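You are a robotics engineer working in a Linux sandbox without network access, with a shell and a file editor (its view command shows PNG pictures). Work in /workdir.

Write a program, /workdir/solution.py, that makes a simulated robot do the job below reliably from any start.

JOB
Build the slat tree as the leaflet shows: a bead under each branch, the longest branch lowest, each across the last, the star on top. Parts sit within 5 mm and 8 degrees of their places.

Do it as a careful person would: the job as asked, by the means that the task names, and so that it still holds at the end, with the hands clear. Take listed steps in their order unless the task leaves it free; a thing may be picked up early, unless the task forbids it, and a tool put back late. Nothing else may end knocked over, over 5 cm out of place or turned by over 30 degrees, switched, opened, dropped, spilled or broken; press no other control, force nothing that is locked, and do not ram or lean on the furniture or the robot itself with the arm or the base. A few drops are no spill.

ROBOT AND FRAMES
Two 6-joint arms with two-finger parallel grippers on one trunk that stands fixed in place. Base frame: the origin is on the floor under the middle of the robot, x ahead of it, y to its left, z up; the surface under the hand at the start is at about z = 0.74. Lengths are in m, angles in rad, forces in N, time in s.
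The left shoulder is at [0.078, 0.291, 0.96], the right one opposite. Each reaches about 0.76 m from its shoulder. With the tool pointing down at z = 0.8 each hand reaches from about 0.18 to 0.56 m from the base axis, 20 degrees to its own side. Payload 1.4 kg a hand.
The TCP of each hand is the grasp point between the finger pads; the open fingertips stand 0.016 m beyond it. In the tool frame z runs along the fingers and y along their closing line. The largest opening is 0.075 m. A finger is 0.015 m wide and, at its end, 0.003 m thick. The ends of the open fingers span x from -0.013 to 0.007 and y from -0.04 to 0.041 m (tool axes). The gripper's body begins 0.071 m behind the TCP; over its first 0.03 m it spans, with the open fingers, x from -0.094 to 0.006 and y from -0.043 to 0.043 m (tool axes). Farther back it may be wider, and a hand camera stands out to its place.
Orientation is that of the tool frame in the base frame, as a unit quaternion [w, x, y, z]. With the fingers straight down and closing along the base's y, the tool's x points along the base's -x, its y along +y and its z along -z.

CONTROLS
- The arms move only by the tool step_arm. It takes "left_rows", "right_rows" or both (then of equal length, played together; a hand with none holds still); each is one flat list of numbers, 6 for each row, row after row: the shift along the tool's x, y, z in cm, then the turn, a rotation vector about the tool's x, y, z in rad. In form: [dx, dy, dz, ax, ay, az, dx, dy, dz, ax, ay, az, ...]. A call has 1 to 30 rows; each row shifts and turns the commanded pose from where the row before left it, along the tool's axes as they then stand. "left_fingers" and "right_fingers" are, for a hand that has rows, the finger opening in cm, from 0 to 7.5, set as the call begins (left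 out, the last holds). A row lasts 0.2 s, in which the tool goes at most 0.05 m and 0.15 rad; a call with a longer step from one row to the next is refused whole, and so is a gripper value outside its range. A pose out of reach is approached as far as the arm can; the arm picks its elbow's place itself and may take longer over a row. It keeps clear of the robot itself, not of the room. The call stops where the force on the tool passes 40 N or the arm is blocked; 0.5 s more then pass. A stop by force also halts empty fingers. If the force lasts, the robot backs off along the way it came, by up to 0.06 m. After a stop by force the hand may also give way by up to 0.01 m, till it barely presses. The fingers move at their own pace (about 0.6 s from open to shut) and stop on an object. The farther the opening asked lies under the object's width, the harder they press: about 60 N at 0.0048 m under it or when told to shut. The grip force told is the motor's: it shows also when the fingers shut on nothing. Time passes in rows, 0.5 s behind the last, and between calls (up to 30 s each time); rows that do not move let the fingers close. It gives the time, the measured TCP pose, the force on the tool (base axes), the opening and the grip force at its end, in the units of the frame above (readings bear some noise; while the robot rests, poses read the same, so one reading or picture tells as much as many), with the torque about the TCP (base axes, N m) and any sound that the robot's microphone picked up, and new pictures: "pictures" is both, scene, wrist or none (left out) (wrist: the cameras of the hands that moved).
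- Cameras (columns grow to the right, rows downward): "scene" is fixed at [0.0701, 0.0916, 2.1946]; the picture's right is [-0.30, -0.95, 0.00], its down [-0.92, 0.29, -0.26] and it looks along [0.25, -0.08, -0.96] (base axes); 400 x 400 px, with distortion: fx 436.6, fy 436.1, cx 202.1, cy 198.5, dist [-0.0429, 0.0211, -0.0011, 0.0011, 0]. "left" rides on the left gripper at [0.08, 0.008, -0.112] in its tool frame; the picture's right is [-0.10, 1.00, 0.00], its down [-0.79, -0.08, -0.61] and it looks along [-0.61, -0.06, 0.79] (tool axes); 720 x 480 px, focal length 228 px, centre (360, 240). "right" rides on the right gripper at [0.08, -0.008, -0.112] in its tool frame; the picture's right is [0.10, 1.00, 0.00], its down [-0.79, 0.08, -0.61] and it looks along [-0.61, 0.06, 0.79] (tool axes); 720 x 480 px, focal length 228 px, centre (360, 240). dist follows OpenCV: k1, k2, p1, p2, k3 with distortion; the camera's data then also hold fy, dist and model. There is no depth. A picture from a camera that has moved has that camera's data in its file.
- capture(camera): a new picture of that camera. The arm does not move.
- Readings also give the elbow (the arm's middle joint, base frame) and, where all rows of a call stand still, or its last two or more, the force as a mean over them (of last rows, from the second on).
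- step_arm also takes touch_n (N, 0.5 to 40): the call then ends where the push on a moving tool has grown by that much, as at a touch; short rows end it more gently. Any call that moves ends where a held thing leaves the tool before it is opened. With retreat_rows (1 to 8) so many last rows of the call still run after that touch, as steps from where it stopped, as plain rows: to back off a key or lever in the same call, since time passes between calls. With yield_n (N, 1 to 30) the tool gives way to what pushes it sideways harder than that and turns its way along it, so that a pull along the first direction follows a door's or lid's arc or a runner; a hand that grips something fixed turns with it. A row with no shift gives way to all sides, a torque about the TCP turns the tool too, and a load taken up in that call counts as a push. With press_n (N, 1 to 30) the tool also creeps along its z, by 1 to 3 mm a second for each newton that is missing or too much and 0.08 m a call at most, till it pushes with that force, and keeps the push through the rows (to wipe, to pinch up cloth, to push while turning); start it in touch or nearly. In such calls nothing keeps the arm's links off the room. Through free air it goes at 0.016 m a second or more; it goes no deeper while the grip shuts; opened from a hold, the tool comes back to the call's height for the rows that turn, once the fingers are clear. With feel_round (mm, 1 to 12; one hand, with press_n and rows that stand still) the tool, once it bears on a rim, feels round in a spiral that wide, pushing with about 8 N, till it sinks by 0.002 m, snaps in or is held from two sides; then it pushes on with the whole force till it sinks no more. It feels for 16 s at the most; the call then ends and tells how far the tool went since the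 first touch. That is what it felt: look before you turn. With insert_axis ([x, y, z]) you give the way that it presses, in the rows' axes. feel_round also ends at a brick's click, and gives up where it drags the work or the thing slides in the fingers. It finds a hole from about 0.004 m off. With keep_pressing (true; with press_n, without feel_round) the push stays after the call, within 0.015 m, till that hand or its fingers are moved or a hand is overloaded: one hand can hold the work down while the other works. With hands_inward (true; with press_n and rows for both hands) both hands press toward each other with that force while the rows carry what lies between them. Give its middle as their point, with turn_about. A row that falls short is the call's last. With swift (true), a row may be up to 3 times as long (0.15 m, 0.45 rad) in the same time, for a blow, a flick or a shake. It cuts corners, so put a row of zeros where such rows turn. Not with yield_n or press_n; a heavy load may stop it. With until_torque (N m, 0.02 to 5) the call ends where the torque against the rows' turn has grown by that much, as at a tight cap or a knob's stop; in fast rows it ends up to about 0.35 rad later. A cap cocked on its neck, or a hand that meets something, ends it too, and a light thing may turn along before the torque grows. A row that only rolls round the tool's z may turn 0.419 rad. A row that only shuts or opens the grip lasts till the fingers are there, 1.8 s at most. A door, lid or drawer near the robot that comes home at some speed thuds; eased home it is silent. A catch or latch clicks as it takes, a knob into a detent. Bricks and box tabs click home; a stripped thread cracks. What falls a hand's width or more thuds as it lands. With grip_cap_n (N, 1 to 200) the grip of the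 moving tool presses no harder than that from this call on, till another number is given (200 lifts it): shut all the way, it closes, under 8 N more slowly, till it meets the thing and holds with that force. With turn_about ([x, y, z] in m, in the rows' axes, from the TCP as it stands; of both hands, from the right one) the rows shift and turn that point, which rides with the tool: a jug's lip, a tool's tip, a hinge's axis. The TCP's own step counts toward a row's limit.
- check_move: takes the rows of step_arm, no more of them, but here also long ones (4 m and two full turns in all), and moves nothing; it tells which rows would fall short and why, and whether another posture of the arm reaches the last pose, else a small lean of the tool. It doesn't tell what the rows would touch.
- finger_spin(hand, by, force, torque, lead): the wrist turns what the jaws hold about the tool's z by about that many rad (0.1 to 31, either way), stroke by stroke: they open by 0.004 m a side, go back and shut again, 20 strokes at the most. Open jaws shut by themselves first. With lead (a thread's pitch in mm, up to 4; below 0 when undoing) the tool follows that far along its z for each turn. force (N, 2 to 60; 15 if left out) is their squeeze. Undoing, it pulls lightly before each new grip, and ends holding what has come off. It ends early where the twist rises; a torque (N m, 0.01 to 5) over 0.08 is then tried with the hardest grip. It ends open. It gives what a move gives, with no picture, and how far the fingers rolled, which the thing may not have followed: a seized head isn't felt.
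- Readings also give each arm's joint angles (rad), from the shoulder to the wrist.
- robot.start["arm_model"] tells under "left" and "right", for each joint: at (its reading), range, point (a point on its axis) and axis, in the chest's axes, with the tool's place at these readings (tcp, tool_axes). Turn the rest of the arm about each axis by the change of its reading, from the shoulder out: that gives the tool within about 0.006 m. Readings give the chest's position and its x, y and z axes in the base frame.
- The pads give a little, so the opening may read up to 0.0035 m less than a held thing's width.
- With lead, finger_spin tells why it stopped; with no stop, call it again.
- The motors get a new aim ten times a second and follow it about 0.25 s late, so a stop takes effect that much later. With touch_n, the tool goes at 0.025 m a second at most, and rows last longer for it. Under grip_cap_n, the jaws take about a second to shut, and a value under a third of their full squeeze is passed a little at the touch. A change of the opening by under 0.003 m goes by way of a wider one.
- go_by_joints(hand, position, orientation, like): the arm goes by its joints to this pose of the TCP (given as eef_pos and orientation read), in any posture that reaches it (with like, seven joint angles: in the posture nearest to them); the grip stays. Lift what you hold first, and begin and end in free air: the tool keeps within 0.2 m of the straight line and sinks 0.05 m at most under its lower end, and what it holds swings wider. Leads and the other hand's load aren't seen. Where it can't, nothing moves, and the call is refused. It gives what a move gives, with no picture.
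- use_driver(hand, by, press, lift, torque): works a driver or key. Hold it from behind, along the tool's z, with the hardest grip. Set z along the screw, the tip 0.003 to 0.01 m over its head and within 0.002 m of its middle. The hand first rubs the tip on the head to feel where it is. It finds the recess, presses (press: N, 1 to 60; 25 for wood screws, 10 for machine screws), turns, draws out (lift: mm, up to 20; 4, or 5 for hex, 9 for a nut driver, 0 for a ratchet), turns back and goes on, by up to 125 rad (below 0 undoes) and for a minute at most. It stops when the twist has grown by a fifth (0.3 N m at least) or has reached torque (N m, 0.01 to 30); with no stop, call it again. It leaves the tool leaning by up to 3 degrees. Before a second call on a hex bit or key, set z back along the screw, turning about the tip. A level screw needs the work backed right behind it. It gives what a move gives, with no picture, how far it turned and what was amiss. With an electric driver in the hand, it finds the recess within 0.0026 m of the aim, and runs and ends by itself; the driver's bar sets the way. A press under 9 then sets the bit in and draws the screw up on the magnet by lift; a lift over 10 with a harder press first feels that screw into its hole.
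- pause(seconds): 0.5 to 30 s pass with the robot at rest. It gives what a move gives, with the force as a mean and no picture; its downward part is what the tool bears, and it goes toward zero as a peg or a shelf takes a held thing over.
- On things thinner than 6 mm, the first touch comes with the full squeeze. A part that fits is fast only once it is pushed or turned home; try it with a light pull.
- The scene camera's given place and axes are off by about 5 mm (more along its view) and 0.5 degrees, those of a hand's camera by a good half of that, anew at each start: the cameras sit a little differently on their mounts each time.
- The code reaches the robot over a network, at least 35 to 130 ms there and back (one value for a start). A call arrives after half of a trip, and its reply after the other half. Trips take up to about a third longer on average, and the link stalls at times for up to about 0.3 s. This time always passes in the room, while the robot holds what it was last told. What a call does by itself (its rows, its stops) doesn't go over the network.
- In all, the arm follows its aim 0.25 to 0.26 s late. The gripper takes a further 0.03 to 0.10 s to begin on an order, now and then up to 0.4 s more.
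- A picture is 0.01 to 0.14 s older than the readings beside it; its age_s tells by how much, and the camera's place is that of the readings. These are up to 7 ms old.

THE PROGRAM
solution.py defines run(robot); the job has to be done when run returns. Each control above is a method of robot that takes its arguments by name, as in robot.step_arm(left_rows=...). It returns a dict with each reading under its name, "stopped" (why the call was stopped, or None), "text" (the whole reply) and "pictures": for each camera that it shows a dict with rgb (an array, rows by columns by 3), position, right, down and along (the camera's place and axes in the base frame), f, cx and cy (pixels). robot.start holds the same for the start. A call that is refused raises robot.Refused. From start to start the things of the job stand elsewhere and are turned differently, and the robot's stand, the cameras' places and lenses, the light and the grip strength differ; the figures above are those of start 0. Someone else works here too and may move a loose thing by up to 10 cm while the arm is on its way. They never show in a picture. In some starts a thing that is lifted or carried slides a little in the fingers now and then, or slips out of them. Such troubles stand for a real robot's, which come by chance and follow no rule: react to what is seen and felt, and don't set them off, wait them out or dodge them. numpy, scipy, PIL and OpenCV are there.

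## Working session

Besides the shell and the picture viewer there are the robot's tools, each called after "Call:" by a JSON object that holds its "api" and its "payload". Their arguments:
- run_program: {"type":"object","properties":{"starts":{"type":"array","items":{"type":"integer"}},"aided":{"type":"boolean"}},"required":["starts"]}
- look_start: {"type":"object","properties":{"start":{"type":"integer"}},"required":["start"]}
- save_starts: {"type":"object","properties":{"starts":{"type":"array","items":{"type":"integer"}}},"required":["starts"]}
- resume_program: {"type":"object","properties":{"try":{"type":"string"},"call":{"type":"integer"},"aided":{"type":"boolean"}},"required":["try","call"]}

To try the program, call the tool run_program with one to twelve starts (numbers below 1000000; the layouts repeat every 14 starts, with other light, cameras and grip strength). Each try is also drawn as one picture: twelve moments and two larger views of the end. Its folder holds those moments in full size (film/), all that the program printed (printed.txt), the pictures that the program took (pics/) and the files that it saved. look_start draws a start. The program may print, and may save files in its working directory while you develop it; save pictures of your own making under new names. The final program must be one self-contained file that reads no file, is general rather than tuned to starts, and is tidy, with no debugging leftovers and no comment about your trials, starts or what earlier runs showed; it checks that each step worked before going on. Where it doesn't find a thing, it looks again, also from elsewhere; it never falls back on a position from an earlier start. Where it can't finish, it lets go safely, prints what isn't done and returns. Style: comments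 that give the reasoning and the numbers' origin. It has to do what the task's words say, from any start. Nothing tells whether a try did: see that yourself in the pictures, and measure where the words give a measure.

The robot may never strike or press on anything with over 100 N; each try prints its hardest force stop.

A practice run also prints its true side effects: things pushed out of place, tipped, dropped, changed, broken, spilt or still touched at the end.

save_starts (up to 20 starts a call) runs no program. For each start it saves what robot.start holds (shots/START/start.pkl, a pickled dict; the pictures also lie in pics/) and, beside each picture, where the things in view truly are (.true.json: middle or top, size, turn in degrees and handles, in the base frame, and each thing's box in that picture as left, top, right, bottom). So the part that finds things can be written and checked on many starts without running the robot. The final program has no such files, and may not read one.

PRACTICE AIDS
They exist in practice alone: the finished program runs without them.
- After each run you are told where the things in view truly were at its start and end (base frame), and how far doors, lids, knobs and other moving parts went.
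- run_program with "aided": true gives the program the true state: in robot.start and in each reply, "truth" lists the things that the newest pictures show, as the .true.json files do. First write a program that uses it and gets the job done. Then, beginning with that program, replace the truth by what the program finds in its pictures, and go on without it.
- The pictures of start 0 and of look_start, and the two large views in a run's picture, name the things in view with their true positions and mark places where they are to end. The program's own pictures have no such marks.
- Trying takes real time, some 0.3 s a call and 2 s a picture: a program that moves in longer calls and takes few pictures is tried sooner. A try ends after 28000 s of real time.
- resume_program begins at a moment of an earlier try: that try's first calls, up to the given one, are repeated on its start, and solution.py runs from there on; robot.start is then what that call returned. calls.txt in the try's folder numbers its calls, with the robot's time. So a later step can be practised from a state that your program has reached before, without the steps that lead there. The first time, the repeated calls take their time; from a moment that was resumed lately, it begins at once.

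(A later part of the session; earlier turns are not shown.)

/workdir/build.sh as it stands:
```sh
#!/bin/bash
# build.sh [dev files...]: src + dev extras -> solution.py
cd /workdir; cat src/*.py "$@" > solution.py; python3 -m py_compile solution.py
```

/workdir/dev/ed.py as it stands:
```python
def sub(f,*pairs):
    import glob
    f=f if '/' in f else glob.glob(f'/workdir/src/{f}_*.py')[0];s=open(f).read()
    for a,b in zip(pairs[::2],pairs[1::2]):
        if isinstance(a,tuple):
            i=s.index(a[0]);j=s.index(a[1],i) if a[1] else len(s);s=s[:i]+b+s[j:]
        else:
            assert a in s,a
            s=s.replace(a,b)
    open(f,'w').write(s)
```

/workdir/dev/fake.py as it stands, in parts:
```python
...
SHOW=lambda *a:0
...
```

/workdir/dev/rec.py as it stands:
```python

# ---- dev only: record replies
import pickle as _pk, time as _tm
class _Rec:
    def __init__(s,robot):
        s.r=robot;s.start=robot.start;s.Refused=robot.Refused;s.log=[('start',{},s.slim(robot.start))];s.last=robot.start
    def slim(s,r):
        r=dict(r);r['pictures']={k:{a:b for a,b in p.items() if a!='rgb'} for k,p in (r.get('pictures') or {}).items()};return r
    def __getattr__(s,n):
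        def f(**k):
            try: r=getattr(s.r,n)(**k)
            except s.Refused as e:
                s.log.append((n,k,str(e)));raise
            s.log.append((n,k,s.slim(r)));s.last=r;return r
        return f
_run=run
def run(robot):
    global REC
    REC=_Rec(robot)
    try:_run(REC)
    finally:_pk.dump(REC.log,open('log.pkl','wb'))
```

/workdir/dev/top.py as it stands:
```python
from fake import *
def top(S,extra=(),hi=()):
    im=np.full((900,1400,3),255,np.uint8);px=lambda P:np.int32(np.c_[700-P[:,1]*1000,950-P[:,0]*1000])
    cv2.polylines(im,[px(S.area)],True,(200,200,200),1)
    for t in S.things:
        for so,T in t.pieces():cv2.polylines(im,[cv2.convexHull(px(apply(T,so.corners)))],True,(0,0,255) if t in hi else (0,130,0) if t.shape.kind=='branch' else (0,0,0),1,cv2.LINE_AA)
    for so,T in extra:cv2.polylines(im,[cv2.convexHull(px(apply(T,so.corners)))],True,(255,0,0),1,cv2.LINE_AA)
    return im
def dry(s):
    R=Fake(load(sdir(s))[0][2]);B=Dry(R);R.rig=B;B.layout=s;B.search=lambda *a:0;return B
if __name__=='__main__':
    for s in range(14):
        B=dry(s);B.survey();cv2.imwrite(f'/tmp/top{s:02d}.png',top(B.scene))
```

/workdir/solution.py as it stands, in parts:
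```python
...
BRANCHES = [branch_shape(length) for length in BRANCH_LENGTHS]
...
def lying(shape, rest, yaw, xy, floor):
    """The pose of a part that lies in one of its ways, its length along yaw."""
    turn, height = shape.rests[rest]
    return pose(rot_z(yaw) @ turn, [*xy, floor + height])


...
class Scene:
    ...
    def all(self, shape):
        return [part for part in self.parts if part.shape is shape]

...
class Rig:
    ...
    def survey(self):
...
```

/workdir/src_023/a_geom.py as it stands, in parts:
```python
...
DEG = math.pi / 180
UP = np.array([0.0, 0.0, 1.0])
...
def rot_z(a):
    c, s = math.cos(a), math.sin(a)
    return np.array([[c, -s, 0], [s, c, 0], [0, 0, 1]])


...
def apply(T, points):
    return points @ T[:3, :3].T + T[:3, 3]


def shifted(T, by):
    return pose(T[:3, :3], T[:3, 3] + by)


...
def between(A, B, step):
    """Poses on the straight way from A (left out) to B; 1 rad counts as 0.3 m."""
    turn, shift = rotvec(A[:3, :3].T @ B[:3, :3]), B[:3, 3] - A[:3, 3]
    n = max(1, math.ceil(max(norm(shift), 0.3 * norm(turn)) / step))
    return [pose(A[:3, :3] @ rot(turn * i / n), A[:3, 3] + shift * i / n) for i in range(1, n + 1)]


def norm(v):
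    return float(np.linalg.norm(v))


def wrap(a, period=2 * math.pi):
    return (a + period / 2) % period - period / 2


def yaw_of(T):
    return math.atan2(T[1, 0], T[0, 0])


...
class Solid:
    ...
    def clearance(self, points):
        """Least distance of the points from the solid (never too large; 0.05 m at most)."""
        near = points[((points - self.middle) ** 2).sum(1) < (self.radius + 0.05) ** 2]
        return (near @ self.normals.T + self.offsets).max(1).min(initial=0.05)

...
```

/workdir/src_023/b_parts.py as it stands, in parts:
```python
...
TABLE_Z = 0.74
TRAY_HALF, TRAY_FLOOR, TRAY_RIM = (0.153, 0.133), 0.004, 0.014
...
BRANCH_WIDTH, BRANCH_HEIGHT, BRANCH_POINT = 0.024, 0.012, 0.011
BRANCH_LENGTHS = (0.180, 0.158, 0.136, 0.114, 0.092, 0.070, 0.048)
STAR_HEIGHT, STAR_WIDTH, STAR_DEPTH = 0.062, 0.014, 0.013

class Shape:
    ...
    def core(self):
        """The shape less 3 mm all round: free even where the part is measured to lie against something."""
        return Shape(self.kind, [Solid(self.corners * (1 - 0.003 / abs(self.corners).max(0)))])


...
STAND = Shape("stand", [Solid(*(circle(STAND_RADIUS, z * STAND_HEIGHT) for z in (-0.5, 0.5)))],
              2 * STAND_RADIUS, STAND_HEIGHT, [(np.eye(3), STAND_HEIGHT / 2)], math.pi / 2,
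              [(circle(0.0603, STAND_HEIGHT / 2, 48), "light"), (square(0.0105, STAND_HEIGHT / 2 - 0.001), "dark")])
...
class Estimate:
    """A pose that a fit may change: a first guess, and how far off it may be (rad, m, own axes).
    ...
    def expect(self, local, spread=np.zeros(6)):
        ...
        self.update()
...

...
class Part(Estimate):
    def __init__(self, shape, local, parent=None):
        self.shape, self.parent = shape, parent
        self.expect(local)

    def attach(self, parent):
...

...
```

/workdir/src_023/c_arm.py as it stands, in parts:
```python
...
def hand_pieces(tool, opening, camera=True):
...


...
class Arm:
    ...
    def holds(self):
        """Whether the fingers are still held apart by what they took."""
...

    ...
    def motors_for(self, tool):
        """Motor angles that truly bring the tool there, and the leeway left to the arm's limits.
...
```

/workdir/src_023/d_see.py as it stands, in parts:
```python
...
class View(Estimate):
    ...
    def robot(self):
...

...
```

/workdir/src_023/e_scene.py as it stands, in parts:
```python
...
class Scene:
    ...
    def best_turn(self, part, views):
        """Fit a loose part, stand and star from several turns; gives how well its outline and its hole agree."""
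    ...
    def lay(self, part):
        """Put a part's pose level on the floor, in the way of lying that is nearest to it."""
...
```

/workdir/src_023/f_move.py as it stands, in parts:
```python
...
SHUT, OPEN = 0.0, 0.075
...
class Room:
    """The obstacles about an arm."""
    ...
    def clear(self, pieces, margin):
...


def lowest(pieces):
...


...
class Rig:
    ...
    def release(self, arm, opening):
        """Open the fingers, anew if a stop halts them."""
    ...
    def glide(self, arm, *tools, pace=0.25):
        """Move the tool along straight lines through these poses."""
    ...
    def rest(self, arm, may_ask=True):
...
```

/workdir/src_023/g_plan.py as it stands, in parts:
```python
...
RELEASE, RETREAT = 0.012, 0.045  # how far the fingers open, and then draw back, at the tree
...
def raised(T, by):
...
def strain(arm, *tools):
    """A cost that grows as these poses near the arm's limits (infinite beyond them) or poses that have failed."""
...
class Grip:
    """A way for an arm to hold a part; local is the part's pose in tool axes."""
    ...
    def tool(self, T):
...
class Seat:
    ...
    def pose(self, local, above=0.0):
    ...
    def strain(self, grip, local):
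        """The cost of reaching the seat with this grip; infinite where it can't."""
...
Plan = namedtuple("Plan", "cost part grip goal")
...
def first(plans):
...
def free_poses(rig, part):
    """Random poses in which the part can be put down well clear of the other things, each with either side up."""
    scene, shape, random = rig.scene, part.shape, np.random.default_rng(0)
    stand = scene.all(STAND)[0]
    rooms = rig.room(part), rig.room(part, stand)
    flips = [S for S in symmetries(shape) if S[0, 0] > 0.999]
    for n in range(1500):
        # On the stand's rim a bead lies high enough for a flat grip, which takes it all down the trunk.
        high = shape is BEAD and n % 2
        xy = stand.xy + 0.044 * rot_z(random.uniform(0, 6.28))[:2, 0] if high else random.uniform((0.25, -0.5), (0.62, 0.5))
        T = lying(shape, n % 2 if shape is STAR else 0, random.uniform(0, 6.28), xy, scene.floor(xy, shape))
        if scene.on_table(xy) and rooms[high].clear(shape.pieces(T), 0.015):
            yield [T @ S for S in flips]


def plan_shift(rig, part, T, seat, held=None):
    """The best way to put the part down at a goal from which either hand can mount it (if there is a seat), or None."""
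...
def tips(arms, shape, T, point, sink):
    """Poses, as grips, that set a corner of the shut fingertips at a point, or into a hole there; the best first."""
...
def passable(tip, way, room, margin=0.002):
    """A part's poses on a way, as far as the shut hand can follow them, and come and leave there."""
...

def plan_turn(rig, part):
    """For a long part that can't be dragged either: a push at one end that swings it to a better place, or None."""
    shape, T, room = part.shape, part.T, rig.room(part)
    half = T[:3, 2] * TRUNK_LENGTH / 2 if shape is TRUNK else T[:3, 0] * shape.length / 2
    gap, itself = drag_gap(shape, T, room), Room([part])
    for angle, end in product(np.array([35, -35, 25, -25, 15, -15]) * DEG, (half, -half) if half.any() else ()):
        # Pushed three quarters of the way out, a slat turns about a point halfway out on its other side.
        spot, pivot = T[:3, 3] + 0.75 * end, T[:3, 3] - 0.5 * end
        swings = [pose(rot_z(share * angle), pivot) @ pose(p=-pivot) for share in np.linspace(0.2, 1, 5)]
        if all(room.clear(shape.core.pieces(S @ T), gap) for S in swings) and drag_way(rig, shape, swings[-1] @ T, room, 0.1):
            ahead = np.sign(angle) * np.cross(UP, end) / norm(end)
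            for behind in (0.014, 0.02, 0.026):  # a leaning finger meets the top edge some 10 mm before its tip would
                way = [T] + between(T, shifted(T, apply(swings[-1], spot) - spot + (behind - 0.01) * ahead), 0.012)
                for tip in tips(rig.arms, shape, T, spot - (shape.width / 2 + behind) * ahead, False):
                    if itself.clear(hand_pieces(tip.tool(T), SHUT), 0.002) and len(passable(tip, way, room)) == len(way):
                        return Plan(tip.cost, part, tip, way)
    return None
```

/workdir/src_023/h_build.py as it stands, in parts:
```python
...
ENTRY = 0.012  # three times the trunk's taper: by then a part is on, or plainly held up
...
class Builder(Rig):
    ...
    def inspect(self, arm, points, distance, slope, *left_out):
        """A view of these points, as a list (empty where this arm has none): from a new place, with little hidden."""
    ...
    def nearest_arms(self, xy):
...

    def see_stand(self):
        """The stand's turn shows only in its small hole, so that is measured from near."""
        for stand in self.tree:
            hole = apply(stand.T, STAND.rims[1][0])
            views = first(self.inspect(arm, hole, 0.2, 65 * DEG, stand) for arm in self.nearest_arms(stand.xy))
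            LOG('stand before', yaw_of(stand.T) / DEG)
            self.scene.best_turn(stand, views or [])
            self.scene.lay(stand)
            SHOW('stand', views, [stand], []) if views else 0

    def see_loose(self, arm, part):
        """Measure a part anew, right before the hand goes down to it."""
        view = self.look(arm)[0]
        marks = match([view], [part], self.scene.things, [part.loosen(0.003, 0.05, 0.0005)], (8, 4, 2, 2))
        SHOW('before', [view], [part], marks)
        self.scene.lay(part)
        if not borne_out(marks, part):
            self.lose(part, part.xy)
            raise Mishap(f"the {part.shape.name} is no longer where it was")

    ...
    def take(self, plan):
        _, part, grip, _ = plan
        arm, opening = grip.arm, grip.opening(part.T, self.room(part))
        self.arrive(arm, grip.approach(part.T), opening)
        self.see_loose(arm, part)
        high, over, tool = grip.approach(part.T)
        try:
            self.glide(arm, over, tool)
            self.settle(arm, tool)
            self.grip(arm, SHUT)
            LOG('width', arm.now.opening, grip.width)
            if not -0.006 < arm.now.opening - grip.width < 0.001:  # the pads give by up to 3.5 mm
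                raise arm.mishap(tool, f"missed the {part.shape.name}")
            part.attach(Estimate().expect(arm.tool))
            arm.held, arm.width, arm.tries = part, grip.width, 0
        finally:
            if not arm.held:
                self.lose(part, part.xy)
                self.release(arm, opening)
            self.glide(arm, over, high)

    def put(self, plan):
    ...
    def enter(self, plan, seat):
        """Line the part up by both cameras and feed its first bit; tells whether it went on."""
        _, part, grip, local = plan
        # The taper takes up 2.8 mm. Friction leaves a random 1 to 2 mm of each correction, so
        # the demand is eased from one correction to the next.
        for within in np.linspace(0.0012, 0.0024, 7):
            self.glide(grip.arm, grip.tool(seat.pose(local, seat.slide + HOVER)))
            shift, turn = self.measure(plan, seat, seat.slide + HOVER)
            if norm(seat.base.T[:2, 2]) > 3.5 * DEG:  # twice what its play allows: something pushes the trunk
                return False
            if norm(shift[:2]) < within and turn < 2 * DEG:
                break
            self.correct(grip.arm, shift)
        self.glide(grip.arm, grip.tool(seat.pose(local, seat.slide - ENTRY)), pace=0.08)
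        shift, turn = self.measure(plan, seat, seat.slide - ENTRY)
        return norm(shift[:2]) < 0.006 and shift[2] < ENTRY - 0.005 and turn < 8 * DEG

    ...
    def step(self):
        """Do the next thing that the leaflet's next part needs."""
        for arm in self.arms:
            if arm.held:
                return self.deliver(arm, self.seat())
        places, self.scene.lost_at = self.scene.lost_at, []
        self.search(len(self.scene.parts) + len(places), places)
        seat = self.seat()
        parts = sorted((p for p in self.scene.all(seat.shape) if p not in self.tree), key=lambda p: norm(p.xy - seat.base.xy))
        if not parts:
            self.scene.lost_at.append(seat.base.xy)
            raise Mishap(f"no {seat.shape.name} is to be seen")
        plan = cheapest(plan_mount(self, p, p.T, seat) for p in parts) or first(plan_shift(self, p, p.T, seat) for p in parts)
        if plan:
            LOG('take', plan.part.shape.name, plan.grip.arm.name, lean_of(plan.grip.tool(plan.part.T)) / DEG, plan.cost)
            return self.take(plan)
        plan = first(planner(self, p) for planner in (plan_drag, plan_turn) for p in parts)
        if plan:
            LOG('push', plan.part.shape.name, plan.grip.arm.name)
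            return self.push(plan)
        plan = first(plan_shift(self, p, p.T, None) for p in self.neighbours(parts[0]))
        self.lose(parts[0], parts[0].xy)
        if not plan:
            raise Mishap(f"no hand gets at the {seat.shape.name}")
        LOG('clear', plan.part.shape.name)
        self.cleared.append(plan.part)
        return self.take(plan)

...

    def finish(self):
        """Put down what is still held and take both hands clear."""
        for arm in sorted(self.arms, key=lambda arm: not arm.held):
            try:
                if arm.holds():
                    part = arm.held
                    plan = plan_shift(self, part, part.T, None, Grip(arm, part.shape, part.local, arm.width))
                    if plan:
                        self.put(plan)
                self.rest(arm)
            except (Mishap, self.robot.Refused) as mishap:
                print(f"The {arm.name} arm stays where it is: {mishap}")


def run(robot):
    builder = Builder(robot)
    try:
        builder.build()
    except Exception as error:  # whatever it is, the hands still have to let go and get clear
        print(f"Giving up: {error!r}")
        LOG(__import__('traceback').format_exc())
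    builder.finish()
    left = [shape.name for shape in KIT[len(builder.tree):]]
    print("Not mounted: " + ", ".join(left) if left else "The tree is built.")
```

```bash
cd /workdir/dev && cat > e9.py <<'E'
from ed import sub
sub('a', '''def wrap(a, period=2 * math.pi):
    return (a + period / 2) % period - period / 2


''','')
sub('b','STAR_HEIGHT, STAR_WIDTH, STAR_DEPTH = 0.062, 0.014, 0.013','STAR_HEIGHT, STAR_WIDTH = 0.062, 0.014',
'''        self.shape, self.parent = shape, parent
''','''        self.shape, self.parent = shape, parent
        self.lay_at = []  # the poses from which it was taken
''')
sub('g','''    for n in range(1500):
''','''    for n in range(3000):
''',
'''            yield [T @ S for S in flips]
''','''            yield [T @ S for S in flips]
    yield [T for T in part.lay_at if part.parent and rooms[0].clear(shape.core.pieces(T), 0)]
''',
'''"""Random poses in which the part can be put down well clear of the other things, each with either side up."""''',
'''"""Poses to put a part down in, with either side up: random ones clear of the other things, at last where it lay."""''',
('''                    if itself.clear(hand_pieces(tip.tool(T), SHUT), 0.002) and len''',None),
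'''XXX''',
('''            ahead = np.sign(angle) * np.cross(UP, end) / norm(end)
''','XXX'),'''            plan = plan_push(rig, part, spot, np.sign(angle) * np.cross(UP, end) / norm(end), apply(swings[-1], spot) - spot)
            if plan:
                return plan
    return None


def plan_topple(rig, part):
    """For a branch that has come to stand on its edge: a push near its top that lays it flat, or None."""
    shape, T, room = part.shape, part.T, rig.room(part)
    sides = (T[:3, 2], -T[:3, 2]) if shape.kind == "branch" and abs(T[2, 2]) < 0.5 else ()
    return first(plan_push(rig, part, T[:3, 3] + BRANCH_WIDTH / 4 * (UP + side), side, 0.012 * side)
                 for side in sorted(sides, key=lambda side: -room.clearance(shape.pieces(shifted(T, BRANCH_WIDTH * side)))))


''','XXX','',
'''def plan_turn(rig, part):''','''def plan_push(rig, part, spot, ahead, shift):
    """A push that comes at a slat's side along ahead and shifts this spot on its middle line, or None."""
    T, room, itself = part.T, rig.room(part), Room([part])
    for behind in (0.014, 0.02, 0.026):  # a leaning finger meets the top edge some 10 mm before its tip would
        way = [T] + between(T, shifted(T, shift + (behind - 0.01) * ahead), 0.012)
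        for tip in tips(rig.arms, part.shape, T, spot - (part.shape.width / 2 + behind) * ahead, False):
            if itself.clear(hand_pieces(tip.tool(T), SHUT), 0.002) and len(passable(tip, way, room)) == len(way):
                return Plan(tip.cost, part, tip, way)
    return None


def plan_turn(rig, part):''')
sub('h',('''    def see_stand(self):''','''    def see_loose'''),'''    def see_stand(self):
        """The stand's turn shows only in its small hole, to some 2.5 degrees in a near view; so three are averaged."""
        for stand in self.tree:
            hole, turns = apply(stand.T, STAND.rims[1][0]), []
            for _ in range(3):
                views = first(self.inspect(arm, hole, 0.15, 65 * DEG, stand) for arm in self.nearest_arms(stand.xy))
                self.scene.best_turn(stand, views or [])
                turns.append(np.exp(4j * yaw_of(self.scene.lay(stand).T)))  # a quarter turn makes no difference
                SHOW('stand', views, [stand], []) if views else 0
            stand.expect(pose(rot_z(np.angle(sum(turns)) / 4), stand.T[:3, 3]))

''',
'''            part.attach(Estimate().expect(arm.tool))
''','''            part.lay_at.append(part.T)
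            part.attach(Estimate().expect(arm.tool))
''',
'''shift[2] < ENTRY - 0.005 and''','''shift[2] < 0.75 * ENTRY and''',
'(plan_drag, plan_turn)','(plan_topple, plan_drag, plan_turn)',
('''    def finish(self):''','''def run(robot)'''),'''    def let_go(self, arm):
        """Put down what a hand still holds: at a free place or, failing that, as far straight down as it gets."""
        def free(tool):
            pieces = arm.pieces(arm.motors_for(tool)[0])
            return strain(arm, tool) < math.inf and lowest(pieces) > TABLE_Z + TRAY_FLOOR and room.clear(pieces, 0.002)

        part, room = arm.held, self.room()
        for _ in range(3):
            plan = arm.holds() and plan_shift(self, part, part.T, None, Grip(arm, part.shape, part.local, arm.width))
            if plan:
                with suppress(Mishap):
                    self.put(plan)
        if arm.holds():
            with suppress(Mishap):
                self.glide(arm, arm.tool, *takewhile(free, between(arm.tool, raised(arm.tool, -0.4), 0.004)))
            self.release(arm, arm.width + RELEASE)
        arm.held = None

    def finish(self):
        """Take both hands clear, empty."""
        for arm in sorted(self.arms, key=lambda arm: not arm.held):
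            try:
                self.let_go(arm)
                self.rest(arm)
            except (Mishap, self.robot.Refused) as mishap:
                print(f"The {arm.name} arm stays where it is: {mishap}")


''')
E
python3 e9.py && grep -n "wrap(\|STAR_DEPTH" ../src/*.py; tail -50 ../src/g_plan.py; time bash par.sh fake.py
```

```text
def plan_drag(rig, part):
    """For a part that no hand can grip: a pull by its hole toward a better place (the goal is its way), or None."""
    shape, T, room = part.shape, part.T, rig.room(part)
    hooks = tips(rig.arms, shape, T, T[:3, 3] + shape.height / 2 * UP, True) if shape.rims and abs(T[2, 2]) > 0.9 else []
    margins = 0.002, -0.001  # if need be, the fingers use the millimetre by which a rim is taken too thick
    hooks = [hook for hook in hooks if passable(hook, [T], room, margins[-1])]
    way = drag_way(rig, shape, T, room, 0.6)[:22] if hooks else []  # over 0.25 m, it turns by a few degrees only
    best = Plan(0, part, None, [T])
    for margin, hook in product(margins, hooks):
        if passable(hook, way[len(best.goal):][:1], room, margin):
            best = max(best, Plan(hook.cost, part, hook, passable(hook, way, room, margin)), key=lambda plan: len(plan.goal))
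    return best if best.grip else None


def plan_push(rig, part, spot, ahead, shift):
    """A push that comes at a slat's side along ahead and shifts this spot on its middle line, or None."""
    T, room, itself = part.T, rig.room(part), Room([part])
    for behind in (0.014, 0.02, 0.026):  # a leaning finger meets the top edge some 10 mm before its tip would
        way = [T] + between(T, shifted(T, shift + (behind - 0.01) * ahead), 0.012)
        for tip in tips(rig.arms, part.shape, T, spot - (part.shape.width / 2 + behind) * ahead, False):
            if itself.clear(hand_pieces(tip.tool(T), SHUT), 0.002) and len(passable(tip, way, room)) == len(way):
                return Plan(tip.cost, part, tip, way)
    return None


def plan_turn(rig, part):
    """For a long part that can't be dragged either: a push at one end that swings it to a better place, or None."""
    shape, T, room = part.shape, part.T, rig.room(part)
    half = T[:3, 2] * TRUNK_LENGTH / 2 if shape is TRUNK else T[:3, 0] * shape.length / 2
    gap, itself = drag_gap(shape, T, room), Room([part])
    for angle, end in product(np.array([35, -35, 25, -25, 15, -15]) * DEG, (half, -half) if half.any() else ()):
        # Pushed three quarters of the way out, a slat turns about a point halfway out on its other side.
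        spot, pivot = T[:3, 3] + 0.75 * end, T[:3, 3] - 0.5 * end
        swings = [pose(rot_z(share * angle), pivot) @ pose(p=-pivot) for share in np.linspace(0.2, 1, 5)]
        if all(room.clear(shape.core.pieces(S @ T), gap) for S in swings) and drag_way(rig, shape, swings[-1] @ T, room, 0.1):
            plan = plan_push(rig, part, spot, np.sign(angle) * np.cross(UP, end) / norm(end), apply(swings[-1], spot) - spot)
            if plan:
                return plan
    return None


def plan_topple(rig, part):
    """For a branch that has come to stand on its edge: a push near its top that lays it flat, or None."""
    shape, T, room = part.shape, part.T, rig.room(part)
    sides = (T[:3, 2], -T[:3, 2]) if shape.kind == "branch" and abs(T[2, 2]) < 0.5 else ()
    return first(plan_push(rig, part, T[:3, 3] + BRANCH_WIDTH / 4 * (UP + side), side, 0.012 * side)
                 for side in sorted(sides, key=lambda side: -room.clearance(shape.pieces(shifted(T, BRANCH_WIDTH * side)))))


0: put bead; put 70 mm branch; TREE 17 calls 415 rows 2929 45s
1: put bead; push 158 mm branch; put 158 mm branch; put 114 mm branch; push 92 mm branch; put 92 mm branch; put 70 mm branch; put bead; put star; TREE 17 calls 522 rows 3686 51s
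2: put bead; push 136 mm branch; push 136 mm branch; push 136 mm branch; put bead; put 70 mm branch; put bead; TREE 17 calls 494 rows 3862 58s
3: put bead; put 70 mm branch; push 48 mm branch; TREE 17 calls 426 rows 2824 36s
4: put bead; push 180 mm branch; put 158 mm branch; put 114 mm branch; TREE 17 calls 445 rows 3062 39s
5: put trunk; put bead; push 158 mm branch; push 114 mm branch; TREE 17 calls 434 rows 2941 33s
6: put bead; push 158 mm branch; put 136 mm branch; put 48 mm branch; TREE 17 calls 437 rows 3053 35s
7: put bead; push bead; push 48 mm branch; TREE 17 calls 417 rows 2807 33s
8: put bead; push 180 mm branch; push 158 mm branch; push 92 mm branch; put 92 mm branch; put 70 mm branch; put 48 mm branch; TREE 17 calls 475 rows 3151 53s
9: put bead; put 114 mm branch; put bead; put star; TREE 17 calls 445 rows 3090 40s
10: put trunk; put bead; put 48 mm branch; TREE 17 calls 421 rows 2782 41s
11: put bead; put 180 mm branch; put 92 mm branch; NO WATCH; put 70 mm branch; push 48 mm branch; TREE 17 calls 467 rows 3415 45s
12: put bead; push 158 mm branch; put 158 mm branch; put 136 mm branch; put 114 mm branch; put 70 mm branch; TREE 17 calls 469 rows 3141 29s
13: put bead; put 114 mm branch; put 70 mm branch; push 48 mm branch; TREE 17 calls 432 rows 2901 34s
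real	4m59.368s
user	9m29.427s
sys	0m0.210s
```

```bash
cd /workdir/dev && python3 - <<'E'
from ed import sub
sub('g','side, 0.012 * side)','side, 0.02 * side)')
E
cat > q2.py <<'E'
from top import *
B=dry(4);B.survey();p=B.scene.all(BRANCHES[-1])[0]
for yaw in range(0,180,30):
    p.expect(lying(p.shape,1,yaw*DEG,[.341,.444],.74));t=time.time();pl=plan_topple(B,p);print(yaw,pl and (pl.cost,len(pl.goal)),time.time()-t)
E
python3 q2.py; cd ..; ./build.sh dev/dbg.py dev/rec.py; grep -c FAULT solution.py
```

```text
0 (np.float64(-2.0028952085393072), 4) 0.47472190856933594
30 (np.float64(-1.9944342140611053), 3) 0.5667216777801514
60 (np.float64(-1.9352738319317355), 3) 0.5890383720397949
90 (np.float64(-1.9352738319317355), 4) 0.5926680564880371
120 (np.float64(-1.9352738319317355), 3) 0.5716085433959961
150 (np.float64(-1.988752261863788), 3) 0.5323634147644043
0
```

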